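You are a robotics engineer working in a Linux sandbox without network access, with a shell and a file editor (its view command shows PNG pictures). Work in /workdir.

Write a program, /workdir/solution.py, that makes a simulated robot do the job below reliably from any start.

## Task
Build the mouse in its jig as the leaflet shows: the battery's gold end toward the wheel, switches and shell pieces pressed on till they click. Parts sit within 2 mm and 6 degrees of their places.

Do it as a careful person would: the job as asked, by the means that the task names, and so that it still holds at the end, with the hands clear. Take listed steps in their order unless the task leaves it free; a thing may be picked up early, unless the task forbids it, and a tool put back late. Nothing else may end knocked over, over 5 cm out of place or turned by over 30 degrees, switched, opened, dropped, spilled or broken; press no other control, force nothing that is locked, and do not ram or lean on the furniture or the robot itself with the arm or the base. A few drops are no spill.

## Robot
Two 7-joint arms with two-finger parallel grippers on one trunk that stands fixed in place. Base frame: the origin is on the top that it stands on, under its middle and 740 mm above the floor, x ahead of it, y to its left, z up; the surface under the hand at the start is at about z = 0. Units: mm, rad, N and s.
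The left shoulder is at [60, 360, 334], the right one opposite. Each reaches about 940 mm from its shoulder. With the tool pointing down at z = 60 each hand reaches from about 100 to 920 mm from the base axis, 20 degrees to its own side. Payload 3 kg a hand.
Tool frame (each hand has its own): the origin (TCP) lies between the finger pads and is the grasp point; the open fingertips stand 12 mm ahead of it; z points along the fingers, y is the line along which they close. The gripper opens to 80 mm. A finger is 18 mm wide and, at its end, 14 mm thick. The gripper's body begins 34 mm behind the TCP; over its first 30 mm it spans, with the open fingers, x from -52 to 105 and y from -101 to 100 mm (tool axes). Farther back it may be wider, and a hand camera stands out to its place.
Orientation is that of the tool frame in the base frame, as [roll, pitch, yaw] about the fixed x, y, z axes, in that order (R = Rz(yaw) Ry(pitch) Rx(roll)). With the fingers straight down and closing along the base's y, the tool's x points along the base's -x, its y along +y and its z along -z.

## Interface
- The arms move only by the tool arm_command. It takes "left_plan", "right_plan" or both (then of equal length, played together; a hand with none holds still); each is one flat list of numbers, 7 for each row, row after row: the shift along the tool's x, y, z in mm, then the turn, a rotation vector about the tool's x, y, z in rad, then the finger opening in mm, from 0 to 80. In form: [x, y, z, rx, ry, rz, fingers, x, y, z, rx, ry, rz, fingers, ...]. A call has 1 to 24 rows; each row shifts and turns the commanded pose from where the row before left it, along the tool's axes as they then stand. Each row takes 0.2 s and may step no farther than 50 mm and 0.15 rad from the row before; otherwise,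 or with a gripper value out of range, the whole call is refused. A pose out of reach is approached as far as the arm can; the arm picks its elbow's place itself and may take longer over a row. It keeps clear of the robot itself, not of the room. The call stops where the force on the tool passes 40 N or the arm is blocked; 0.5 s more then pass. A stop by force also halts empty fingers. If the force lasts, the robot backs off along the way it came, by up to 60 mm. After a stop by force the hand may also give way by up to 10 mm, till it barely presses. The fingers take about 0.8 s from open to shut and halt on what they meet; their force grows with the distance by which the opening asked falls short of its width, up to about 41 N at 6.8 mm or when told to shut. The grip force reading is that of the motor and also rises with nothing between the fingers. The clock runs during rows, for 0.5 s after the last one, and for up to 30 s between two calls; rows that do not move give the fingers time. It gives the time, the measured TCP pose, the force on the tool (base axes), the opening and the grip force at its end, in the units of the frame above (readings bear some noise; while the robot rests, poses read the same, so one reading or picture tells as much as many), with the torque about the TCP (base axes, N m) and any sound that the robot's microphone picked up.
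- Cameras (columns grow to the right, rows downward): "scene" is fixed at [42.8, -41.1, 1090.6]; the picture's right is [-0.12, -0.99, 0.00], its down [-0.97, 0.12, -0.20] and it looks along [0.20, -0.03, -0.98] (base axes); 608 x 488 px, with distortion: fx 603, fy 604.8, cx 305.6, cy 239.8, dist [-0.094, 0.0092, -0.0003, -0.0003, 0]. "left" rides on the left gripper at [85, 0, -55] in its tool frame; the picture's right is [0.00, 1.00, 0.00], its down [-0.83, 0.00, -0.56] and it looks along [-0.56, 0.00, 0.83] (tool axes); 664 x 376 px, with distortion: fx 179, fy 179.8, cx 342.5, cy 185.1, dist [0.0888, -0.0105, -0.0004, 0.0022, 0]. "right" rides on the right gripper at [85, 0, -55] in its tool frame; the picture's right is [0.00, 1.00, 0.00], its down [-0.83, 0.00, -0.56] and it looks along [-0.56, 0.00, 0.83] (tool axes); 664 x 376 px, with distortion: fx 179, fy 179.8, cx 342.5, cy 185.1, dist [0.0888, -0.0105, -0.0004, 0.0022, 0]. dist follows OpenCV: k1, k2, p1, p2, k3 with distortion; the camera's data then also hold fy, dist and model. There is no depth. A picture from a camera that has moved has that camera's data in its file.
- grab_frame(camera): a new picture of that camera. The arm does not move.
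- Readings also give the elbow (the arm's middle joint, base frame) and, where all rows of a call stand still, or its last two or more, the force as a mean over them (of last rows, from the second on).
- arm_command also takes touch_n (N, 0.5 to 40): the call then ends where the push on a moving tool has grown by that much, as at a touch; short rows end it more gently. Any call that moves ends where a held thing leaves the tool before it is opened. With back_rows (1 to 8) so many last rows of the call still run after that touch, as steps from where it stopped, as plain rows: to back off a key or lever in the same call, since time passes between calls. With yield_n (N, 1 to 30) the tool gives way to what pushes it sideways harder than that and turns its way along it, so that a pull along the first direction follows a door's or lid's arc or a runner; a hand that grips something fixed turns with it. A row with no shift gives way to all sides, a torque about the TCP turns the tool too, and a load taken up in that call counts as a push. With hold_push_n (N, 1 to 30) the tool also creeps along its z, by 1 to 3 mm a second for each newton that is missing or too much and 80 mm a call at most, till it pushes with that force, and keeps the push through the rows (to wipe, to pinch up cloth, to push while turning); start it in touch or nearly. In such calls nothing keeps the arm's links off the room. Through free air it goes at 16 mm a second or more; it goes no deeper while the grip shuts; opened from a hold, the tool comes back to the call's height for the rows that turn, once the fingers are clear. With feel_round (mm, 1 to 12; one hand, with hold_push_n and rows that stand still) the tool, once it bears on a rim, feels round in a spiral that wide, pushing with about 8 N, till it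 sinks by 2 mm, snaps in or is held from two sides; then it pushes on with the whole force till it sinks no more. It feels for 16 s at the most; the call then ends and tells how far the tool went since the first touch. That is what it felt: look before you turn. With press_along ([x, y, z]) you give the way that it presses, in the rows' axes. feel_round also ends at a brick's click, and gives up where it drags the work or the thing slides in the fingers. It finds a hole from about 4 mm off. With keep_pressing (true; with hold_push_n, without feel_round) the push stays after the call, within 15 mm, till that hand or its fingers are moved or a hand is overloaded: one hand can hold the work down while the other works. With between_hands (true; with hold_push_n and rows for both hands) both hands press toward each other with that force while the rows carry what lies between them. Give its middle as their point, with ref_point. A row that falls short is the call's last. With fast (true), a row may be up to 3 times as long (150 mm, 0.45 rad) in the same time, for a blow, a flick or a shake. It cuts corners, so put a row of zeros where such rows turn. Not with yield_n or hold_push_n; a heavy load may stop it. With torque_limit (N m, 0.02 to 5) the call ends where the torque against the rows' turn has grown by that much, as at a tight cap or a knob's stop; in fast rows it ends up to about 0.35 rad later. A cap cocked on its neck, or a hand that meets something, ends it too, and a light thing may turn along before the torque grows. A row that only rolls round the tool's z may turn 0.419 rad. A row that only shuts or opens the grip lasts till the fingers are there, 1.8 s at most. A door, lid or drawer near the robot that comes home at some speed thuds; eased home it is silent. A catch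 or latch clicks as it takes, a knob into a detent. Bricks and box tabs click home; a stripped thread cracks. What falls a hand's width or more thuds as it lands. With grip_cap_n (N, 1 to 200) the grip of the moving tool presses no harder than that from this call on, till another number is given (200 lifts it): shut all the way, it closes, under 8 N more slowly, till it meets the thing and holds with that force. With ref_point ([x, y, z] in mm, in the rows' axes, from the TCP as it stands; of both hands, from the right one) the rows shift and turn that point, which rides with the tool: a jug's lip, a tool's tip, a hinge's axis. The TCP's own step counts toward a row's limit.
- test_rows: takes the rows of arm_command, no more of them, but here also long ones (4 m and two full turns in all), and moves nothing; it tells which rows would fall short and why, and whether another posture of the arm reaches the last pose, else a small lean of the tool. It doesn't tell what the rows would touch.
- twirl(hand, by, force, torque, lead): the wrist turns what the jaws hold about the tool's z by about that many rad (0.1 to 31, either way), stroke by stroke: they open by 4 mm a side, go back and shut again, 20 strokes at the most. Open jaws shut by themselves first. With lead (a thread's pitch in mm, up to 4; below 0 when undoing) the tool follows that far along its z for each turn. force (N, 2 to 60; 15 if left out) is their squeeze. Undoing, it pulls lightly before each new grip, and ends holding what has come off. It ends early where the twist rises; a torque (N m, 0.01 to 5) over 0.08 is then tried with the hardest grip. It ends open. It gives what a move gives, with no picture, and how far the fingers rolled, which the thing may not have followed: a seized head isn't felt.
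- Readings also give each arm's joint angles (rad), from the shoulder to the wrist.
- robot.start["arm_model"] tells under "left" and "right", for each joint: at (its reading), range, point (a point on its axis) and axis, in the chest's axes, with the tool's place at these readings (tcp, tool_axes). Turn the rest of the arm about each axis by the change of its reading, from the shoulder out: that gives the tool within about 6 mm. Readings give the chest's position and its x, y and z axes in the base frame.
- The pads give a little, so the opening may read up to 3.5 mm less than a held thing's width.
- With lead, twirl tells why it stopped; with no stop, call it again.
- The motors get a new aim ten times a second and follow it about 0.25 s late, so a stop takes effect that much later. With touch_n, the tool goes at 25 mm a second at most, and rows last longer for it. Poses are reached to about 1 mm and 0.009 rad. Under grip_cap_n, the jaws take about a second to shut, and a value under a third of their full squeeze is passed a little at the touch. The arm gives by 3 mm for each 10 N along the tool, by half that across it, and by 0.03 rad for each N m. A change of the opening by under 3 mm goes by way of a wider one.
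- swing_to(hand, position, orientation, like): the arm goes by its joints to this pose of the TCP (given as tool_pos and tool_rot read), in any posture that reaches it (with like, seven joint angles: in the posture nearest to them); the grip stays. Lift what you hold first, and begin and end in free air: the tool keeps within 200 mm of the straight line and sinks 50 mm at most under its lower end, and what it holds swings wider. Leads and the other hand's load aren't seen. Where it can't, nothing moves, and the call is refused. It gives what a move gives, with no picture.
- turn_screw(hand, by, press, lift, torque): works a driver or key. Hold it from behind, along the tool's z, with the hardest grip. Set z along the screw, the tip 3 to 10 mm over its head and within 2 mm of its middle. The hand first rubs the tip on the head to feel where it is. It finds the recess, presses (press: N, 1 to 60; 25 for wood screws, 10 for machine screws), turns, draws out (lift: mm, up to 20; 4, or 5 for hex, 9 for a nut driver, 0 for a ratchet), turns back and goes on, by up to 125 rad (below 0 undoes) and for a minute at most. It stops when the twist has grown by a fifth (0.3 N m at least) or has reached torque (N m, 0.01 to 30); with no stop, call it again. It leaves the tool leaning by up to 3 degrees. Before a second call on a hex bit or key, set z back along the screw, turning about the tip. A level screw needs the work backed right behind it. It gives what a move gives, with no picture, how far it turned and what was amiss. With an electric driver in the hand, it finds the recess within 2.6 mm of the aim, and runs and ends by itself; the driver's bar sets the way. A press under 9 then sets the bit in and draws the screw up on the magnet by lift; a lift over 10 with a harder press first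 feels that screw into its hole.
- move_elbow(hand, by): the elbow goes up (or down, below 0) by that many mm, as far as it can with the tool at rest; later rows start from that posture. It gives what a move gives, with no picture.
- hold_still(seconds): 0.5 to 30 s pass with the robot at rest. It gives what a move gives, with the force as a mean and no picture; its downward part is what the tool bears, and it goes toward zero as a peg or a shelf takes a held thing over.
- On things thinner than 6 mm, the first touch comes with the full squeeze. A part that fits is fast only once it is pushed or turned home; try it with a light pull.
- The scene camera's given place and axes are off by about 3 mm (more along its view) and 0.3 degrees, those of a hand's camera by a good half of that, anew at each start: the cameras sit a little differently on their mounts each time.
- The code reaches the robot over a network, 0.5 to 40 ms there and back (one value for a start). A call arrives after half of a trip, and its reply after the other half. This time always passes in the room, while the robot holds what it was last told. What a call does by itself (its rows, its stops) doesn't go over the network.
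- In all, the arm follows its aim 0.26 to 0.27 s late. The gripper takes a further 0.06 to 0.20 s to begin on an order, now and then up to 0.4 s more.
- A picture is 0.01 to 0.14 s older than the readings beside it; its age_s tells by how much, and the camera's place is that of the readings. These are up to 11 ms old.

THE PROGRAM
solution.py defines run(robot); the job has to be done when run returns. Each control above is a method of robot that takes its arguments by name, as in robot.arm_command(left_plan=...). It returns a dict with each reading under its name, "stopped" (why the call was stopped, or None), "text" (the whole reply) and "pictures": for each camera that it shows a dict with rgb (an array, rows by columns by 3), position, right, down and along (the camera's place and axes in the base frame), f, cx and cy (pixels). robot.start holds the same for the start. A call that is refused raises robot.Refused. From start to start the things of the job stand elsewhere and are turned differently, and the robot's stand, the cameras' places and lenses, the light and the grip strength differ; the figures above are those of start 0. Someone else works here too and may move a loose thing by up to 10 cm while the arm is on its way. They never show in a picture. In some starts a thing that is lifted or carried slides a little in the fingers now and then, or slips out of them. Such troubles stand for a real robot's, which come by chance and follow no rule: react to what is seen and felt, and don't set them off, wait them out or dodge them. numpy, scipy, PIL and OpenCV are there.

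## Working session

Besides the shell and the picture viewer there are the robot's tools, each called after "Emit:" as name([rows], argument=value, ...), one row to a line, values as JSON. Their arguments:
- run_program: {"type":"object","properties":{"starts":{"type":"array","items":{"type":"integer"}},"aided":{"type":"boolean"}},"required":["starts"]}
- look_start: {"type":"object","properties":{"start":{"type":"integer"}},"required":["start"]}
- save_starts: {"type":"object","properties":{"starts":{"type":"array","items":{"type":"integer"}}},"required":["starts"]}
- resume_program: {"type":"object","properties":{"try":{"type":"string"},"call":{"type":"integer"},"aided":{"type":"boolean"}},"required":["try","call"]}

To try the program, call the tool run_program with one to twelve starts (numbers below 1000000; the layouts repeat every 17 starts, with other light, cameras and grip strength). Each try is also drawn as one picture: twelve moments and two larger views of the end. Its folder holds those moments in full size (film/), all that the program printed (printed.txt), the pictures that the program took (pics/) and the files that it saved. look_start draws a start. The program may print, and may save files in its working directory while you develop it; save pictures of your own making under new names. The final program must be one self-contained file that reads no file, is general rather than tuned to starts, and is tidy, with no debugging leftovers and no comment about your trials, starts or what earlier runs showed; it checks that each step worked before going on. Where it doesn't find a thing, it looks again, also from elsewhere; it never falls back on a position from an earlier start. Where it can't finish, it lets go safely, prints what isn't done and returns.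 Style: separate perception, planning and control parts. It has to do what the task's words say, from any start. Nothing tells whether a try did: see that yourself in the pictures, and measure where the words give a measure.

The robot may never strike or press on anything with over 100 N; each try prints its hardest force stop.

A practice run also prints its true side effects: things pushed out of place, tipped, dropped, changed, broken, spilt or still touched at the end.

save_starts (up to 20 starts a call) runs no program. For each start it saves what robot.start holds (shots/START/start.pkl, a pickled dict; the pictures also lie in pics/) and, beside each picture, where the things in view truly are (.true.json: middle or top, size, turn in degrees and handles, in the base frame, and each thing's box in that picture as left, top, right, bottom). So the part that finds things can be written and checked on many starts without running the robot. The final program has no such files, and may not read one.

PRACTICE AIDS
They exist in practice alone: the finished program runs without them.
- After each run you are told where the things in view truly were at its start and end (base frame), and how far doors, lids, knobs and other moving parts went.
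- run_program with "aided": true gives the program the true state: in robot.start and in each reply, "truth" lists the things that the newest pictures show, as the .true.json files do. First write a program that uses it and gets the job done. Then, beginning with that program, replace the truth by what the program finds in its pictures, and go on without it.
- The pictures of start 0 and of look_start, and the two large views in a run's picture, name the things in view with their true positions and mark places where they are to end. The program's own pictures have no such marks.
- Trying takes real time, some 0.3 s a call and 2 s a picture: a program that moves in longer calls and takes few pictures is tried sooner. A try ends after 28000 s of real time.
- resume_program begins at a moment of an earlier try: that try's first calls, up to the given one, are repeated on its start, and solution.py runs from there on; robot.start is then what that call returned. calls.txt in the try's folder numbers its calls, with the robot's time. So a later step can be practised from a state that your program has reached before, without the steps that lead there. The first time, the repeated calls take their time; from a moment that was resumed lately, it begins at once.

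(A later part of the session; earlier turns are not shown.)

```bash
cd /workdir && cat src/00_head.py src/42_grasp.py
```

```text
"""Builds the wireless mouse in its jig with a two-armed robot."""

import contextlib
import functools
import itertools
from dataclasses import astuple, dataclass, field, replace

import cv2
import numpy as np
from scipy import ndimage
from scipy.optimize import least_squares
from scipy.spatial import ConvexHull, cKDTree
from scipy.spatial.transform import Rotation


# =============================================================================
# GEOMETRY (millimetres and radians; a pose is a 4 x 4 matrix)
# =============================================================================

X, Y, Z = np.eye(3)
DOWN = np.diag([-1.0, 1.0, -1.0])


def unit(v):
    v = np.asarray(v, float)
    return v / np.maximum(np.linalg.norm(v, axis=-1, keepdims=True), 1e-12)


def turn(vector):
    return Rotation.from_rotvec(vector).as_matrix()


def turn_vector(matrix):
    return Rotation.from_matrix(matrix).as_rotvec()


def pose(rotation=None, position=(0, 0, 0)):
    result = np.eye(4)
    if rotation is not None:
        result[:3, :3] = rotation
    result[:3, 3] = position
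    return result


def inverse(p):
    return pose(p[:3, :3].T, -p[:3, :3].T @ p[:3, 3])


def apply(p, points):
    return np.asarray(points, float) @ p[:3, :3].T + p[:3, 3]


def apply_each(poses, points):
    return points @ poses[:, :3, :3].transpose(0, 2, 1) + poses[:, None, :3, 3]


def shifted(p, shift):
    result = np.array(p)
    result[..., :3, 3] += shift
    return result


def turned_about(p, vector, point):
    rotation = turn(vector)
    return pose(rotation, point - rotation @ point) @ p


def difference(a, b):
    """The shift and the turn that lead from pose b to pose a, in the common axes."""
    return a[:3, 3] - b[:3, 3], turn_vector(a[:3, :3] @ b[:3, :3].T)


def halfway(a, b):
    shift, twist = difference(a, b)
    return pose(turn(twist / 2) @ b[:3, :3], b[:3, 3] + shift / 2)


def separation(a, b):
    return tuple(float(np.linalg.norm(d)) for d in difference(a, b))


def tool_axes(along, closing):
    along = unit(along)
    closing = unit(closing - along * np.dot(closing, along))
    return np.column_stack([np.cross(closing, along), closing, along])


def box_distance(points, low, high):
    """Signed distance to a box whose edges follow the axes."""
    d = np.maximum(np.asarray(low) - points, points - np.asarray(high))
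    return np.linalg.norm(np.maximum(d, 0), axis=-1) + np.minimum(d.max(axis=-1), 0)


def segment_distance(points, a, b):
    a, b = np.asarray(a, float), np.asarray(b, float)
    share = np.clip((points - a) @ (b - a) / np.dot(b - a, b - a), 0, 1)
    return np.linalg.norm(points - a - share[..., None] * (b - a), axis=-1)
@dataclass
class Grasps:
    """Tool poses in a part's frame, with the part's width between the pads and a cost for each."""
    poses: np.ndarray
    widths: np.ndarray
    costs: np.ndarray

    def __getitem__(self, chosen):
        return Grasps(self.poses[chosen], self.widths[chosen], self.costs[chosen])


@functools.cache
def grasps_of(kind):
    found = []
    for point, span, cost, swing in map(astuple, kind.holds):
        axes = tool_axes(np.cross(span, np.cross(span, Z)), span)
        local = apply(inverse(pose(axes, point)), kind.shape.skin)
        reach = np.linalg.norm(span) / 2 + 1.5
        core = local[(np.hypot(local[:, 0], local[:, 2]) < max(2 + reach / 6, np.hypot(local[:, 0], local[:, 2]).min() + 1)) & (np.abs(local[:, 1]) < reach), 1]
        width, middle = np.ptp(core), (core.min() + core.max()) / 2
        local[:, 1] -= middle
        angles = np.arange(-11, 13) * np.pi / 12
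        for angle, depth, aside in itertools.product(angles[np.abs(angles) <= swing], (0, 4, 8, 9.6), (0, -5.5, 5.5)):
            offset = pose(turn(Y * angle)) @ pose(None, (-aside, 0, -depth))
            x, y, z = apply(inverse(offset), local).T
            beyond = np.abs(y) - width / 2
            if ((np.abs(x) < 9.7) & (z < TIP + 1.4) & (beyond > 0.9) & (beyond < 19)).any() or z.min() < -30:
                continue
            on_pad = (np.abs(x) < 8.5) & (z < TIP) & (z > -5) & (np.abs(beyond) < 0.8)
            patches = [np.c_[x, z][on_pad & (side * y > 0)] for side in (-1, 1)]
            if min(map(len, patches)) == 0:
                continue
            spread = max(np.sqrt(patch.var(0).sum()) for patch in patches)
            bite = min(TIP - patch[:, 1].min() for patch in patches)
            price = cost + 1.5 / (1 + spread) + 1.5 * np.exp(-bite / 2.5) + 0.04 * abs(aside)
            found += [(pose(axes, point + axes[:, 1] * middle) @ offset @ flip, width, price) for flip in spins(Z, 2)]
    return Grasps(*map(np.array, zip(*found)))


def makeshift_grasps(find, tools):
    """Centres the fingers on whatever lies between them at these poses: the poses that would hold it, widths and costs."""
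    points, found = np.float32(apply(find.pose, thinned(find.kind.shape.skin, max(1, find.kind.shape.radius / 18)))).T, []
    for batch in np.array_split(tools, 1 + len(tools) // 200):
        back = np.float32(np.linalg.inv(batch))
        x, y, z = (back[:, :3, :3] @ points + back[:, :3, 3:]).transpose(1, 0, 2)

        def span(values, chosen):
            return np.where(chosen, values, 999).min(1), np.where(chosen, values, -999).max(1)

        swept = np.minimum(9 - np.abs(x), TIP - z)
        inset = np.where(z > -6, swept, -9)
        (low, high), inner, outer = span(y, inset > 0), span(y, inset > 2), span(y, swept > -1.5)
        width, sides = high - low, [(inset > 0) & (np.abs(y - side[:, None]) < 0.7) for side in (low, high)]
        apart = [np.maximum(np.maximum(a[0] - b[1], b[0] - a[1]), 0) for a, b in ([span(v, side) for side in sides] for v in (x, z))]
        skew, wedge = np.hypot(*apart) / np.maximum(width + 4, 1), (np.ptp(outer, axis=0) - width) / 3
        bite = np.minimum(*(span(inset, np.abs(y - side[:, None]) < 0.3)[1] for side in (low, high)))
        costs = 3 * skew + 3 * wedge + 3 * np.exp(-np.maximum(bite, 0) / 2.5)
        batch = batch.copy()
        batch[:, :3, 3] += batch[:, :3, 1] * (low + high)[:, None] / 2
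        fine = (inner[1] - inner[0] > 1.6) & (width < 68) & (skew < 0.5) & (wedge < 0.5) & (bite > 2.3)
        found.append((batch[fine], width[fine], costs[fine]))
    return Grasps(*map(np.concatenate, zip(*found)))


def thinned(points, spacing):
    return points[np.unique(np.round(points / spacing), axis=0, return_index=True)[1]]


def gaps_to_boxes(x, y, z, boxes):
    """For each row of points, the least distance to any of the boxes, down to -1 inside them."""
    least = np.inf
    for middle, half in zip(np.float32(boxes.mean(1)), np.float32(np.ptp(boxes, axis=1) / 2 - 1)):
        squares = sum(np.square(np.maximum(np.abs(v - m) - h, 0)) for v, m, h in zip((x, y, z), middle, half))
        least = np.minimum(least, squares.min(1, initial=1e6))
    return np.sqrt(least) - 1


def gaps_to_points(tools, openings, points, fingers):
    """For each tool pose, how far its fingers, or else its body, stay from the points."""
    gaps, points = [np.zeros(0)], np.float32(points).T
    for first in range(0, len(tools), 32):
        batch = np.float32(np.linalg.inv(tools[first:first + 32]))
        x, y, z = (batch[:, :3, :3] @ points + batch[:, :3, 3:]).transpose(1, 0, 2)
        if fingers:
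            y = np.abs(y) - np.float32(openings[first:first + 32, None] / 2)
        gaps.append(gaps_to_boxes(x, y, z, FINGER_BOXES if fingers else BODY_BOXES))
    return np.concatenate(gaps)


def gaps_between_hands(relative, opening, other_opening):
    """For each pose of the other tool in this tool's frame, the gap between the hands' fingers and between the rest."""
    theirs = relative[:, :3, :3].transpose(0, 2, 1)
    mine = np.broadcast_to(np.eye(3), theirs.shape)
    axes = np.concatenate([mine, theirs, unit(np.cross(mine[:, :, None], theirs[:, None]).reshape(-1, 9, 3) + 1e-6)], 1)
    local = axes @ relative[:, :3, :3]
    a, b = hand_boxes(opening), hand_boxes(other_opening)
    middles = np.float32(axes @ a.mean(1).T)[..., None], np.float32(local @ b.mean(1).T + axes @ relative[:, :3, 3:])[:, :, None]
    halves = np.float32(np.abs(axes) @ np.ptp(a, axis=1).T)[..., None], np.float32(np.abs(local) @ np.ptp(b, axis=1).T)[:, :, None]
    gaps = (np.abs(middles[0] - middles[1]) - halves[0] / 2 - halves[1] / 2).max(1)
    count = 2 * len(FINGER_BOXES)
    return gaps[:, :count, :count].min((1, 2)), np.minimum(gaps[:, count:].min((1, 2)), gaps[:, :, count:].min((1, 2)))


def skins_of(things):
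    return cKDTree(np.concatenate([apply(at, shape.skin) for shape, at in things]))


def crowding(finger_gaps, body_gaps):
    """The cost of passing near things; infinite where there is no room."""
    cost = 2 * np.exp(-np.maximum(finger_gaps, 0) / 0.8) + 2 * np.exp(-np.maximum(body_gaps, 0) / 4)
    return np.where((finger_gaps > 0.4) & (body_gaps > 2), cost, np.inf)


def beside(grasp, width, others):
    """Grasps for the second hand, with the cost of coming near the first, which holds the part already."""
    costs = others.costs.copy()
    for taken in np.unique(others.widths):
        alike = others.widths == taken
        fingers, rest = gaps_between_hands(inverse(grasp) @ others.poses[alike], width + RELEASE, taken + 1.5 * RELEASE)
        costs[alike] += crowding(fingers - 0.4, rest) + 3 * ramp(rest, 12, 4) + ramp(fingers, 2.5, 1)
    return replace(others, costs=costs)


class Bench:
    """What is known to stand on the table."""

    def __init__(self, room):
        self.room = room
        self.jig = self.base = None
        self.loose = []
        self.fitted = {}
        self.phantoms = []

    def set_jig(self, jig):
        self.jig = self.base = jig
        self.room.leaflet_foot = jig @ LEAFLET_FOOT

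    def goal(self, step):
        """The pose of a part at its place. What stands on the circuit board follows that board."""
        frame = self.base
        if step.place[2] > DECK + PLATE - 0.1 and STEPS[1] in self.fitted:
            board = self.fitted[STEPS[1]].pose
            frame = pose(tool_axes(Z, board[:3, 1]), (*board[:2, 3], frame[2, 3]))
        return frame @ pose(None, step.place)

    def entry(self, step, height):
        """The pose of a part on its way in, this far above its place."""
        return shifted(self.goal(step) @ turned_about(np.eye(4), step.cant, step.foot), height * Z)

    def things(self, without=()):
        parts = [(find.kind.shape, find.pose) for find in [*self.loose, *self.fitted.values()] if find not in without]
        return [(BASE.shape, self.base), (HOLDERS, self.jig)] + parts

    def scenery(self, without=()):
        return self.things(without) + [(BOARD_RIM, self.jig)]

    def mouse(self):
        """The base with the parts in it, as one rigid thing."""
        members = [(BASE.shape, self.base)] + [(find.kind.shape, find.pose) for find in self.fitted.values()]
        solids = [(apply(inverse(self.base) @ at, shape.vertices), shape.triangles, shape.colours) for shape, at in members]
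        return Kind("mouse", BASE.clarity, Shape(solids), [])

    def move_base(self, base):
        for find in self.fitted.values():
            find.pose = base @ inverse(self.base) @ find.pose
        self.base = base

    def unfitted(self):
        return [step for step in STEPS if step not in self.fitted]

    def missing(self):
        """The kinds of which fewer have been found than are still needed."""
        return [kind for kind in KINDS
                if sum(step.kind is kind for step in self.unfitted()) > sum(find.kind is kind for find in self.loose)]

    def hiding(self, targets, directions, without=()):
        """For each direction, the share of the targets that known things hide from there."""
        rays = targets[:, None, None] + directions[:, None] * np.arange(4, 70, 2)[:, None]
        skins = skins_of(self.things(without))
        return ((skins.query(rays, distance_upper_bound=1.3)[0] < 1.3) | (self.ground_gap(rays) < 0)).any(2).mean(0)

    def is_possible(self, find):
        """Whether a part could be there: not inside another one, nor where the fingers have found nothing."""
        skins = skins_of(self.things([find]))
        touching = skins.query(apply(find.pose, find.kind.shape.skin), distance_upper_bound=1)[0] < 0.8
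        return touching.mean() < 0.3 and not any(
            other.kind is find.kind and np.linalg.norm(other.centre - find.centre) < 5 for other in self.phantoms)

    def level(self, points):
        """The height of the board or the table under the points."""
        local = apply(inverse(self.jig), points)[..., :2]
        return self.jig[2, 3] + np.where(box_distance(local, BOARD_LOW[:2], BOARD_HIGH[:2]) < 0, 0, BOARD_LOW[2])

    def free_spot(self):
        """A place on the board, handy for both arms and far from everything, the more so from what is tall."""
        spots = apply(self.jig, lattice(10, 220, 70, 0) + (0, 70, 0))
        taken = thinned(np.concatenate([apply(at, shape.skin) for shape, at in self.things()]), 4) - spots[:, None]
        room = (np.hypot(taken[..., 0], taken[..., 1]) - 3 * np.maximum(taken[..., 2] - 15, 0)).min(1)
        return spots[(np.minimum(room, 55) - 0.1 * np.linalg.norm(spots - (340, 0, 0), axis=1)).argmax()]

    def ground_gap(self, points):
        local = apply(inverse(self.jig), points)
        return np.minimum.reduce([box_distance(local, BOARD_LOW, BOARD_HIGH), local[..., 2] - BOARD_LOW[2],
                                  self.room.distance(points)])

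    def way_is_clear(self, *tools):
        """Whether the hand's body passes the room and the ground along straight ways through these poses of one attitude."""
        tools = np.concatenate([np.linspace(a, b, 2 + int(separation(a, b)[0] / 12)) for a, b in zip(tools, tools[1:])])
        near = (self.room.distance(apply_each(tools, HAND_BALLS[:, :3])) - HAND_BALLS[:, 3]).min(1) < 35
        return bool(self.ground_gap(apply(tools[0], BODY_SKIN)).min() > 1.5
                    and all(self.room.distance(apply(tool, BODY_SKIN)).min() > 3 for tool in tools[near]))

    def finger_height(self, tools, openings):
        marks = FINGER_MARKS + np.sign(FINGER_MARKS) * Y * np.reshape(openings, (-1, 1, 1)) / 2
        return self.ground_gap(apply_each(tools, marks)).min(1)

    def crowding(self, tools, openings, without=(), slack=0.0):
        """The cost of having a hand at each of these poses, which lie near one another. Fingers may brush the ground."""
        openings = np.broadcast_to(openings, len(tools))
        gaps = np.full((2, len(tools)), -1.0)
        alive = np.flatnonzero(tools[:, 2, 2] < -0.3)
        gaps[0, alive] = self.finger_height(tools[alive], openings[alive]) + 1.0
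        alive = alive[gaps[0, alive] > -slack]
        gaps[1, alive] = self.ground_gap(apply_each(tools[alive], BODY_MARKS)).min(1)
        alive = alive[gaps[1, alive] > 0]
        if len(alive):
            points = np.concatenate([apply(at, shape.skin) for shape, at in self.scenery(without)])
            points = points[(np.abs(points - tools[alive[0], :3, 3]) < 200).all(1)]
            distances = cKDTree(tools[alive, :3, 3]).query(points)[0]
            near = points[distances < openings.max() / 2 + 36]
            gaps[0, alive] = np.minimum(gaps[0, alive], gaps_to_points(tools[alive], openings[alive], near, True))
            alive = alive[gaps[0, alive] > -slack]
            far = thinned(points[distances < 160], 4)
            gaps[1, alive] = np.minimum(gaps[1, alive], gaps_to_points(tools[alive], None, far, False) - 2)
        return crowding(gaps[0] + slack, gaps[1])
```

```bash
cd /workdir && cat src/44_plan.py
```

```text
CARRY_HEIGHT = 110.0
RELEASE = 4.0
SQUEEZE = 1.5
STAND_OFF = 80.0
PASSING_COST = 2.0
DEAD_END = 12.0
STROKE = 45.0


@dataclass(eq=False)
class Approach:
    """How an arm comes to a tool pose: it swings to the start of `path`, then goes straight along it."""
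    arm: object
    postures: np.ndarray
    path: list
    cost: float
    width: float = 0.0
    opening: float = 0.0
    grasp: np.ndarray = None
    lift: np.ndarray = None
    makeshift: bool = False
    number: int = 0

    @property
    def retreat(self):
        return unit(self.path[-2][:3, 3] - self.path[-1][:3, 3])


def backed(tool, distance):
    return shifted(tool, -distance * tool[:3, 2])


def raised(tool, height=CARRY_HEIGHT):
    return shifted(tool, Z * max(height - tool[2, 3], 0))


def retreats(tools):
    """Directions in which hands may leave these poses: straight back, then more toward the work board."""
    return -tools[:, :3, 2], unit(X - tools[:, :3, 2])


def way_to_grasp(tool, retreat):
    """Comes down from the middle of the table, where there is most room."""
    near = shifted(tool, 35 * retreat)
    return [shifted(raised(near), X * np.clip(300 - tool[0, 3], -20, 70)), near, tool]


def levelled(tools):
    """The tool poses, each tipped by a few degrees about the fingertips so that these come evenly near the ground."""
    across, along = (np.arctan2(tools[:, 2, i], -tools[:, 2, 2]) for i in (1, 0))
    twists = np.outer(np.clip(across, -0.15, 0.15), X) - np.outer(along * (np.abs(along) < 0.14), Y)
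    return tools @ np.array([turned_about(np.eye(4), twist, 0.8 * TIP * Z) for twist in twists]).reshape(-1, 4, 4)


def squared(kind, held, width):
    """A part's pose in the tool frame once the pads have turned it flat against themselves."""
    spans = np.array([(held @ twin)[:3, :3] @ hold.span for twin in kind.symmetries for hold in kind.holds])
    span = unit(spans[np.linalg.norm(np.abs(spans) - width * Y, axis=1).argmin()])
    return turned_about(held, np.cross(span * np.sign(span[1]), Y), 0.8 * TIP * Z) if abs(span[1]) > 0.98 else held


def way_to_seat(tool):
    return [raised(tool), shifted(tool, 30 * Z), tool]


def flat_presses(skin, foot, axes):
    """Tool poses in which the ends of the shut fingers lie on a part, each with a cost."""
    for spin, shift in itertools.product(spins(Z, 4), lattice(1.5, 15, 15, 0)):
        tool = pose(axes @ spin[:3, :3] @ DOWN, foot + shift)
        local = apply(inverse(tool), skin)
        under = np.flatnonzero((np.abs(local[:, :2]) < (8, 14)).all(1))
        if len(under):
            first = skin[under[local[under, 2] < local[under, 2].min() + 0.4]]
            cost = 0.3 * np.linalg.norm((first.mean(0) - foot)[:2]) + 0.03 * np.linalg.norm(shift)
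            yield tool @ pose(None, Z * (local[under, 2].min() - TIP)), cost


def corner_presses(skin, foot):
    """Tool poses in which one corner of the shut fingers stands on a part, each with a cost."""
    spot = skin[(skin[:, 2] - 20 * np.maximum(np.linalg.norm((skin - foot)[:, :2], axis=1), 1)).argmax()]
    for spin, side in itertools.product(spins(Z, 12), (-1, 1)):
        rotation = spin[:3, :3] @ turn((0.35, 0.35 * side, 0)) @ DOWN
        corners = FINGER_MARKS @ rotation.T
        yield pose(rotation, spot - corners[corners[:, 2].argmin()]), 2.0


def leaning(tools):
    return 2.5 * (1 + tools[..., 2, 2])


def cheapest(options):
    best = min(options, key=lambda option: option.cost, default=None)
    return best if best and np.isfinite(best.cost) else None


def least(costs, count):
    order = np.argsort(costs)[:count]
    return order[np.isfinite(costs[order])]


def camera_tools(target, distance, directions, prices):
    """Tool poses whose camera sees the target from the given directions, and their costs."""
    cameras = np.array([pose(tool_axes(-d, np.cross(d, Z)), target + distance * d) for d in directions])
    aims = np.array([pose(turn(X * up) @ turn(Y * aside)) for up, aside in ((-0.3, 0), (-0.3, 0.55), (-0.3, -0.55), (0.05, 0), (-0.5, 0))])
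    tools = cameras[:, None, None] @ np.array(spins(Z, 12))[:, None] @ aims @ inverse(CAMERA_MOUNT)
    return tools.reshape(-1, 4, 4), (np.repeat(prices, 12)[:, None] + (0, 0.1, 0.1, 0.15, 0.3)).ravel()


class Hole:
    """Where a seat may lie round its expected place, given where the part has failed to go in."""

    def __init__(self, axes, doubt):
        self.places = lattice(0.1, *doubt, 0) @ axes.T
        self.belief = (1 + np.square(self.places).sum(1) / 0.5) ** -2.5
        self.overlap = np.exp(-np.square(self.places[:, None] - self.places).sum(-1) / 0.2)

    def likeliest(self):
        return self.places[(self.overlap @ self.belief).argmax()]

    def missed(self, place):
        self.belief *= 1 - 0.9 * np.exp(-np.square(self.places - place)[:, :2].sum(1) / 0.15)


class Rake:
    """The ways in which the lower finger of a wide-open hand can push a part toward more room."""

    SPREAD = 70.0

    def __init__(self, find, bench):
        self.centre, self.skin = find.centre, apply(find.pose, thinned(find.kind.shape.skin, 2))
        ways = np.array(spins(Z, 72))[:, :3, 0]
        swept = self.skin + ways[:, None, None] * np.arange(0, STROKE + 1, 3)[:, None, None]
        gaps = np.minimum(skins_of(bench.things([find])).query(swept)[0] - 3, bench.ground_gap(swept)).min(2)
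        ends = self.centre + np.r_[ways, [0 * X]] * STROKE
        room = np.minimum(bench.room.distance(ends + 80 * Z), 130) + np.minimum(skins_of(bench.scenery([find])).query(ends)[0], 30)
        gains = np.where((gaps > gaps[:, :1] - 1).all(1), room[:-1] - room[-1], 0)
        self.ways, self.prices = ways[gains > 8], 30 / gains[gains > 8]

    def tips(self, tools):
        sides = -np.sign(tools[:, 2, 1:2]) * tools[:, :3, 1]
        return tools[:, :3, 3] + TIP * tools[:, :3, 2] + (self.SPREAD / 2 + 10) * sides

    def way_of(self, tools):
        return ((self.centre - self.tips(tools)) @ self.ways.T).argmax(1)

    def options_at(self, tools):
        """Shifts the tool poses so that the finger stands close behind the part; it should meet it low and squarely."""
        way, tips, heights = self.way_of(tools), self.tips(tools), self.skin[:, 2]
        ways, across = self.ways[way], np.cross(self.ways[way], Z)
        behind = ((self.centre - self.skin) @ self.ways.T).max(0)[way, None] + 13
        starts = self.centre - behind * ways + across * np.clip(((tips - self.centre) * across).sum(1), -6, 6)[:, None]
        starts[:, 2] = np.maximum(tips[:, 2], heights.min() + np.abs(tools[:, 2, :2]) @ (9, 7) + 1.2)
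        along = np.einsum("ni,nij->nj", ways, tools[:, :3, :2])
        faces = np.einsum("nij,nj->ni", tools[:, :3, :2], np.trunc(along / np.abs(along).max(1)[:, None]))
        costs = 4 * (starts[:, 2] + 8 * faces[:, 2] - heights.min()) / np.ptp(heights)
        costs += 5 * np.square(unit(faces * (1, 1, 0)) - ways).sum(1)
        return Grasps(shifted(tools, starts - tips), np.full(len(tools), self.SPREAD), costs + self.prices[way])[costs < 2.8]


class Planner:
    """Chooses grasps, passes between the hands, and places to look from."""

    def __init__(self, bench, arms):
        self.bench, self.arms = bench, arms
        self.random = np.random.default_rng(1)
        self.seat_grasps = functools.cache(self.seat_grasps)

    @staticmethod
    def approaches(arm, paths, costs, others=None):
        if not len(paths):
            return []
        postures, strains = arm.reach.postures([path[::-1] for path in paths], others, arm.joints)
        return [Approach(arm, track[::-1], path, cost + strain)
                for track, path, cost, strain in zip(postures, paths, costs, strains)]

    def hand_clearance(self, tools):
        """How far the hand stays from the room and from a safe height over all loose parts."""
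        balls = apply_each(tools, HAND_BALLS[:, :3])
        return (np.minimum(self.bench.room.distance(balls), balls[..., 2] - LOOSE_TOP) - HAND_BALLS[:, 3]).min(1)

    def seat_grasps(self, step):
        """For each arm, the grasps with which it can set the part in its place."""
        grasps, twins = grasps_of(step.kind), np.array(step.kind.symmetries)
        tools = (self.bench.entry(step, step.drop) @ twins[:, None] @ grasps.poses).reshape(-1, 4, 4)
        number = np.tile(np.arange(len(grasps.costs)), len(twins))
        costs = self.bench.crowding(tools, grasps.widths[number] + RELEASE, self.bench.loose)
        free = np.isfinite(costs)
        costs[free] += self.bench.crowding(tools[free], grasps.widths[number[free]] - SQUEEZE, self.bench.loose)
        costs += grasps.costs[number] + leaning(tools)
        chosen, result = least(costs, 160 if step.kind in STEMMED else 90), {}
        for arm in self.arms:
            best = np.full(len(grasps.costs), np.inf)
            options = self.approaches(arm, [way_to_seat(tool) for tool in tools[chosen]], costs[chosen])
            np.minimum.at(best, number[chosen], [option.cost for option in options])
            result[arm] = Grasps(grasps.poses, grasps.widths, best)
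        return result

    def pick_options(self, grasps, without):
        """Of the grasps on a loose part (tool poses here), those with room: their numbers, openings and costs."""
        narrow = self.bench.crowding(grasps.poses, grasps.widths + RELEASE, without) + 0.4
        free = np.flatnonzero(np.isfinite(narrow))
        grasps, narrow = grasps[free], narrow[free]
        wide = self.bench.crowding(grasps.poses, grasps.widths + 2 * RELEASE, without)
        return free, grasps.widths + RELEASE * (1 + (wide < narrow)), np.minimum(wide, narrow) + grasps.costs + 0.6 * leaning(grasps.poses)

    def picks(self, arm, find, grasps, openings, costs):
        """The best of the options that the arm can come to, as a list of one or none."""
        costs = costs + arm.reach.awkwardness(grasps.poses)
        number, ways, costs = np.tile(np.arange(len(costs)), 2), np.concatenate(retreats(grasps.poses)), np.r_[costs, costs + 2]
        tools, order, best = grasps.poses[number], least(costs, 1400), []
        skin = apply(find.pose, find.kind.shape.skin)
        for chosen in np.split(order, range(40, len(order), 40)):
            if best and best[0].cost < costs[chosen[0]] + 0.8:
                break
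            for distance in (5, 11, 20, 32):
                hands = shifted(tools[chosen], distance * ways[chosen]), openings[number[chosen]]
                chosen = chosen[np.isfinite(self.bench.crowding(*hands, [find])) & (gaps_to_points(*hands, skin, True) > 0)]
            found = self.approaches(arm, list(map(way_to_grasp, tools[chosen], ways[chosen])), costs[chosen])
            for approach, i in sorted(zip(found, number[chosen]), key=lambda pair: pair[0].cost):
                if approach.cost < (best[0].cost if best else np.inf) and self.bench.way_is_clear(*approach.path[::-1]):
                    lift = shifted(tools[i], 18 * Z)
                    if not self.bench.way_is_clear(tools[i], lift, approach.path[0]):
                        lift = approach.path[1]
                    best = [replace(approach, number=i, width=grasps.widths[i], opening=openings[i], lift=lift)]
        return best

    def pick(self, find, step):
        """The best way to pick a part up so that it can be seated, at once or by the other hand."""
        grasps, twins, seats = grasps_of(find.kind), np.array(find.kind.symmetries), self.seat_grasps(step)
        tools = (find.pose @ twins[:, None] @ grasps.poses).reshape(-1, 4, 4)
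        downward = np.flatnonzero(tools[:, 2, 2] < -0.5)
        number = downward % len(grasps.costs)
        options = Grasps(levelled(tools[downward]), grasps.widths[number], grasps.costs[number])
        free, openings, costs = self.pick_options(options, [find])
        options, number = options[free], number[free]
        found = [pick for arm in self.arms for pick in self.picks(arm, find, options, openings, costs + seats[arm].costs[number])]
        if not found or cheapest(found).cost > 5:
            for arm in self.arms:
                onward = np.full(len(grasps.costs), DEAD_END)
                for i in list(dict.fromkeys(number[least(costs + arm.reach.awkwardness(options.poses), len(costs))]))[:260]:
                    onward[i] = self.takings(arm, grasps.poses[i], grasps.widths[i], step).costs.min(initial=DEAD_END)
                found += self.picks(arm, find, options, openings, costs + PASSING_COST + onward[number])
        return cheapest(found)

    def leaning_tools(self, place, count):
        """Tool poses at one place that point more or less down."""
        tools = np.tile(pose(None, place), (count, 1, 1))
        angles = self.random.uniform((-np.pi, -0.8, -0.45), (np.pi, 0.8, 0.45), (count, 3))
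        tools[:, :3, :3] = Rotation.from_euler("ZYX", angles).as_matrix() @ DOWN
        return tools

    def fittest(self, options, slack):
        """The tool poses that have most room and cost least, no two of one attitude."""
        tools = options.poses
        costs = options.costs + self.bench.crowding(tools, options.widths + RELEASE, slack=slack)
        costs += np.min([arm.reach.awkwardness(tools) for arm in self.arms], 0) + self.random.uniform(0, 2, len(tools))
        tools = tools[least(costs, 3000)]
        tools = tools[np.sort(np.unique(np.round(tools[:, :3, :3] / 0.12), axis=0, return_index=True)[1])]
        clear = (tool for tool in tools if self.bench.room.distance(apply(tool, BODY_SKIN)).min() > 4 - 2 * slack)
        return np.array(list(itertools.islice(clear, 300)))

    def varied(self, tools):
        """The tool poses, each turned about the fingertips and shifted a little."""
        moves = np.tile(np.eye(4), (len(tools), 1, 1))
        moves[:, :3, :3] = turn(self.random.normal(0, 0.07, (len(tools), 3)))
        return tools @ shifted(moves, self.random.normal(TIP * (Z - moves[:, :3, 2]), 1.2))

    def bred(self, options_at, tools):
        """Varies the fittest of the options at these tool poses over some generations, asking for ever more room."""
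        options = options_at(tools)
        for slack in (5, 2.5, 1.2, 0.5):
            parents = self.fittest(options, slack)
            if len(parents):
                options = options_at(np.r_[parents, self.varied(self.random.choice(parents, 3000))])
        return options

    def makeshift_pick(self, find):
        """Any way to get hold of a part that lies awkwardly, good enough to carry it to a free spot."""
        skin = apply(find.pose, find.kind.shape.skin)
        tools = self.leaning_tools((*find.centre[:2], skin[:, 2].max() + 8), 12000)
        tools = tools[self.bench.ground_gap(apply_each(tools, BODY_MARKS)).min(1) > -0.5 * find.kind.shape.radius]
        if not len(tools):
            return None
        tools = self.random.choice(tools, 40000)
        spots = self.random.uniform((-8, 0, 5), (8, 0, 11), (len(tools), 3))
        tools[:, :3, 3] = self.random.choice(skin, len(tools)) - np.einsum("nij,nj->ni", tools[:, :3, :3], spots)
        tools = tools[apply_each(tools, FINGER_MARKS)[..., 2].min(1) > skin[:, 2].min() - 1]
        options = self.bred(functools.partial(makeshift_grasps, find), tools)
        free, openings, costs = self.pick_options(options, [])
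        best = cheapest([pick for arm in self.arms for pick in self.picks(arm, find, options[free], openings, costs)])
        return best and replace(best, makeshift=True)

    def raking(self, find):
        """How to set one finger behind a part that cannot be grasped, and the stroke that pushes it toward more room."""
        rake = Rake(find, self.bench)
        if not len(rake.ways):
            return None
        tools = self.leaning_tools(find.centre * (1, 1, 0), 30000)
        starts = self.random.normal(find.centre * (1, 1, 0) - 25 * self.random.choice(rake.ways, len(tools)), (4, 4, 0))
        options = self.bred(rake.options_at, shifted(tools, starts - rake.tips(tools)))
        free, openings, costs = self.pick_options(options, [])
        options = options[free]
        strokes = STROKE * rake.ways[rake.way_of(options.poses)]
        for share in (0.3, 0.6, 1.0):
            costs += 0.3 * self.bench.crowding(shifted(options.poses, share * strokes), openings, [find])
        best = cheapest([pick for arm in self.arms for pick in self.picks(arm, find, options, openings, costs)])
        return best and (best, strokes[best.number])

    def takings(self, giver, grasp, width, step):
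        """The grasps with which the other hand can take a held part over and then seat it."""
        seats, twins = self.seat_grasps(step)[giver.other], np.array(step.kind.symmetries)
        seats = seats[least(seats.costs, max(8, 130 // len(twins)))]
        poses = (twins[:, None] @ seats.poses).reshape(-1, 4, 4)
        return beside(grasp, width, Grasps(poses, np.tile(seats.widths, len(twins)), np.tile(seats.costs, len(twins))))

    def relays(self, giver, grasp, width, step):
        """The grasps with which the other hand can take a held part over and hand it back ready to be seated."""
        relays = beside(grasp, width, grasps_of(step.kind))
        relays = relays[least(relays.costs, 80)]
        relays.costs += [self.takings(giver.other, *hold, step).costs.min(initial=np.inf) for hold in zip(relays.poses, relays.widths)]
        return relays

    def seating(self, arm, step):
        """How the arm brings a part that it holds to where it may be let go."""
        tools = self.bench.entry(step, step.drop) @ np.array(step.kind.symmetries) @ inverse(arm.held.pose)
        costs = leaning(tools) + sum(self.bench.crowding(tools, arm.width + wider, slack=1.2) for wider in (0, RELEASE + 1))
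        chosen = least(costs, 12)
        return cheapest(self.approaches(arm, [way_to_seat(tool) for tool in tools[chosen]], costs[chosen]))

    def pressing(self, step):
        """How to bring a shut hand's tips onto a part, right over its foot: flat, or else with one corner."""
        goal, part = self.bench.goal(step), self.bench.fitted.get(step)
        skin, foot = apply(goal, step.kind.shape.skin), apply(goal, step.foot)
        tools, costs = map(np.array, zip(*flat_presses(skin, foot, goal[:3, :3]), *corner_presses(skin, foot)))
        costs += self.bench.crowding(tools, 0, [part], slack=0 if part else 0.7)
        chosen = least(costs, 20)
        return cheapest([option for arm in self.arms for option in self.approaches(
            arm, [way_to_seat(tool) for tool in tools[chosen]], costs[chosen] + 0.001 * np.linalg.norm(foot - arm.pose[:3, 3]))])

    def laying(self, arm, step=None):
        """How to lay a held part on a free spot: as it hangs, or as suits the step, or else tipped so that it topples."""
        kind, spot, found = arm.held.kind, self.bench.free_spot(), []
        ups = [(arm.pose @ arm.held.pose)[2, :3], -arm.held.pose[2, :3]]
        rests = kind.rests + kind.shape.rests[:4] + [Z] * (kind not in STEMMED)
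        if step:
            ups = list(unit(ups[1] + 0.7 * unit(np.cross(ups[1], self.random.normal(size=(3, 3)))))) + ups[1:]
        for up in rests + ups if step else ups:
            parts = np.array([lying(kind, up, heading, spot) for heading in np.arange(24) * np.pi / 12])
            twins = (parts[:, None] @ np.array(kind.symmetries)).reshape(-1, 4, 4)
            tools = pose(None, Z) @ twins @ inverse(arm.held.pose)
            drops = np.maximum(-self.bench.finger_height(tools, arm.width + RELEASE), 0)
            tools[:, 2, 3] += drops
            costs = self.bench.crowding(tools, arm.width + RELEASE, slack=0.7) + 0.5 * leaning(tools) + drops
            chosen = least(costs, 30)
            lay = cheapest(self.approaches(arm, [way_to_seat(tool) for tool in tools[chosen]], costs[chosen]))
            if lay and step:
                at_rest = not any(up is other for other in ups)
                pick = at_rest and self.pick(Find(kind, shifted(lay.path[-1], -Z) @ arm.held.pose), step)
                lay.cost += (pick.cost if pick else DEAD_END) + self.random.uniform(0, 1)
            found += [lay] if lay else []
        return cheapest(found) if step else next(iter(found), None)

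    def rendezvous(self, holder, guest_tool):
        """Approaches that bring the holder's hand, and the other hand to a pose in its tool frame, together."""
        own = np.tile(np.eye(4), (4000, 1, 1))
        own[:, :3, :3] = Rotation.random(len(own), self.random).as_matrix()
        places = self.random.uniform((70, 20, 75), (130, 140, 160), (len(own), 3))
        places[::2, 0] *= -1
        own[:, :3, 3] = apply(self.bench.jig, places)
        tools, costs = {holder: own, holder.other: own @ guest_tool}, 0.006 * places[:, 2]
        for arm, tool in tools.items():
            room = np.minimum(self.hand_clearance(tool), self.hand_clearance(tool @ pose(None, -STAND_OFF * Z)))
            easy = unit((0.25, -np.sign(arm.kin.shoulder[1]), -1))
            costs += np.where(room > 15, 1 - tool[:, :3, 2] @ easy, np.inf)
        chosen = least(costs, 40)
        pairs = zip(*(self.approaches(arm, [[backed(t, STAND_OFF), backed(t, 40), t] for t in tool[chosen]], costs[chosen] / 4)
                      for arm, tool in tools.items()))
        for hold, visit in sorted(pairs, key=lambda pair: pair[0].cost + pair[1].cost):
            if hold.cost + visit.cost < 4 and all(
                    a.arm.reach.clearance(a.postures, b.arm.kin.balls(b.postures[-1])[0], hand=False).min() > 0
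                    for a, b in ((hold, visit), (visit, hold))):
                return hold, visit
        return None

    def meeting(self, giver, step):
        """Where the hands meet to pass a part on: the giver's approach and the taker's, or None."""
        hold = giver, inverse(giver.held.pose), giver.width, step
        takings = self.takings(*hold)
        if step.kind in SHELLS and np.isinf(takings.costs).all():
            takings = self.relays(*hold)
        for i in least(takings.costs, 6):
            pair = self.rendezvous(giver, giver.held.pose @ takings.poses[i])
            if pair:
                take = pair[1]
                take.width, take.opening, take.grasp = takings.widths[i], takings.widths[i] + 1.5 * RELEASE, takings.poses[i]
                return pair
        return None

    def inspection(self, holder, cameras):
        """How to show a held part to the other hand from a side that the given cameras (tool frame) do not see it from.

        Gives the holder's approach and the viewer's, or None.
        """
        held, shape = holder.held, holder.held.kind.shape
        rays = apply(held.pose, thinned(shape.skin, shape.radius / 3))[:, None, None] + ASPECTS[:, None] * np.geomspace(2, 100, 14)[:, None]
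        hidden = np.any([box_distance(rays, *box) < 0 for box in hand_boxes(holder.width + 1)], axis=(0, 3)).mean(0)
        breadth = np.abs(ASPECTS @ held.pose[:3, :3] @ shape.normals.T) @ shape.areas
        repeated = sum(ramp(np.abs(ASPECTS @ unit(camera - held.centre)), 0.4, 1) for camera in cameras)
        prices = 3 * hidden + 3 * repeated - 2 * breadth / breadth.max()
        tools, costs = camera_tools(held.centre, 78 + shape.radius, ASPECTS, prices)
        chosen = least(costs + np.square(tools[:, 2, 2] + 0.2), 600)
        gaps = gaps_between_hands(tools[chosen], holder.width, holder.other.width)
        for i in chosen[np.minimum(*gaps) > 18][:40:5]:
            pair = self.rendezvous(holder, tools[i])
            if pair:
                return pair
        return None

    def viewpoint(self, target, distance, merit):
        """How to bring a camera to look at the target; `merit` gives a cost for each direction from the target."""
        directions = ASPECTS[ASPECTS[:, 2] > 0.25]
        tools, costs = map(np.concatenate, zip(*(camera_tools(target, distance + further, directions, merit(directions) + further / 70)
                                                 for further in (0, 35, 80))))
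        costs = np.where(self.hand_clearance(tools) > 14, costs + 0.2 * leaning(tools), np.inf)
        costs += np.exp(-(self.bench.room.distance(apply_each(tools, HAND_BALLS[:, :3])) - HAND_BALLS[:, 3]).min(1) / 25)
        found = []
        for arm in self.arms:
            own = costs + 0.1 * np.linalg.norm(turn_vector(tools[:, :3, :3] @ arm.pose[:3, :3].T), axis=1)
            own += 0.001 * np.linalg.norm(target - arm.pose[:3, 3])
            chosen = least(own, 2500)
            for batch in (chosen[:16], chosen[16:200:4], chosen[200:900:10], chosen[900::20]):
                if len(batch) and not (found and cheapest(found).cost < own[batch[0]] + 0.5):
                    options = self.approaches(arm, [[tool] for tool in tools[batch]], own[batch])
                    found += [option for option in options if np.isfinite(option.cost)]
        return cheapest(found)
```

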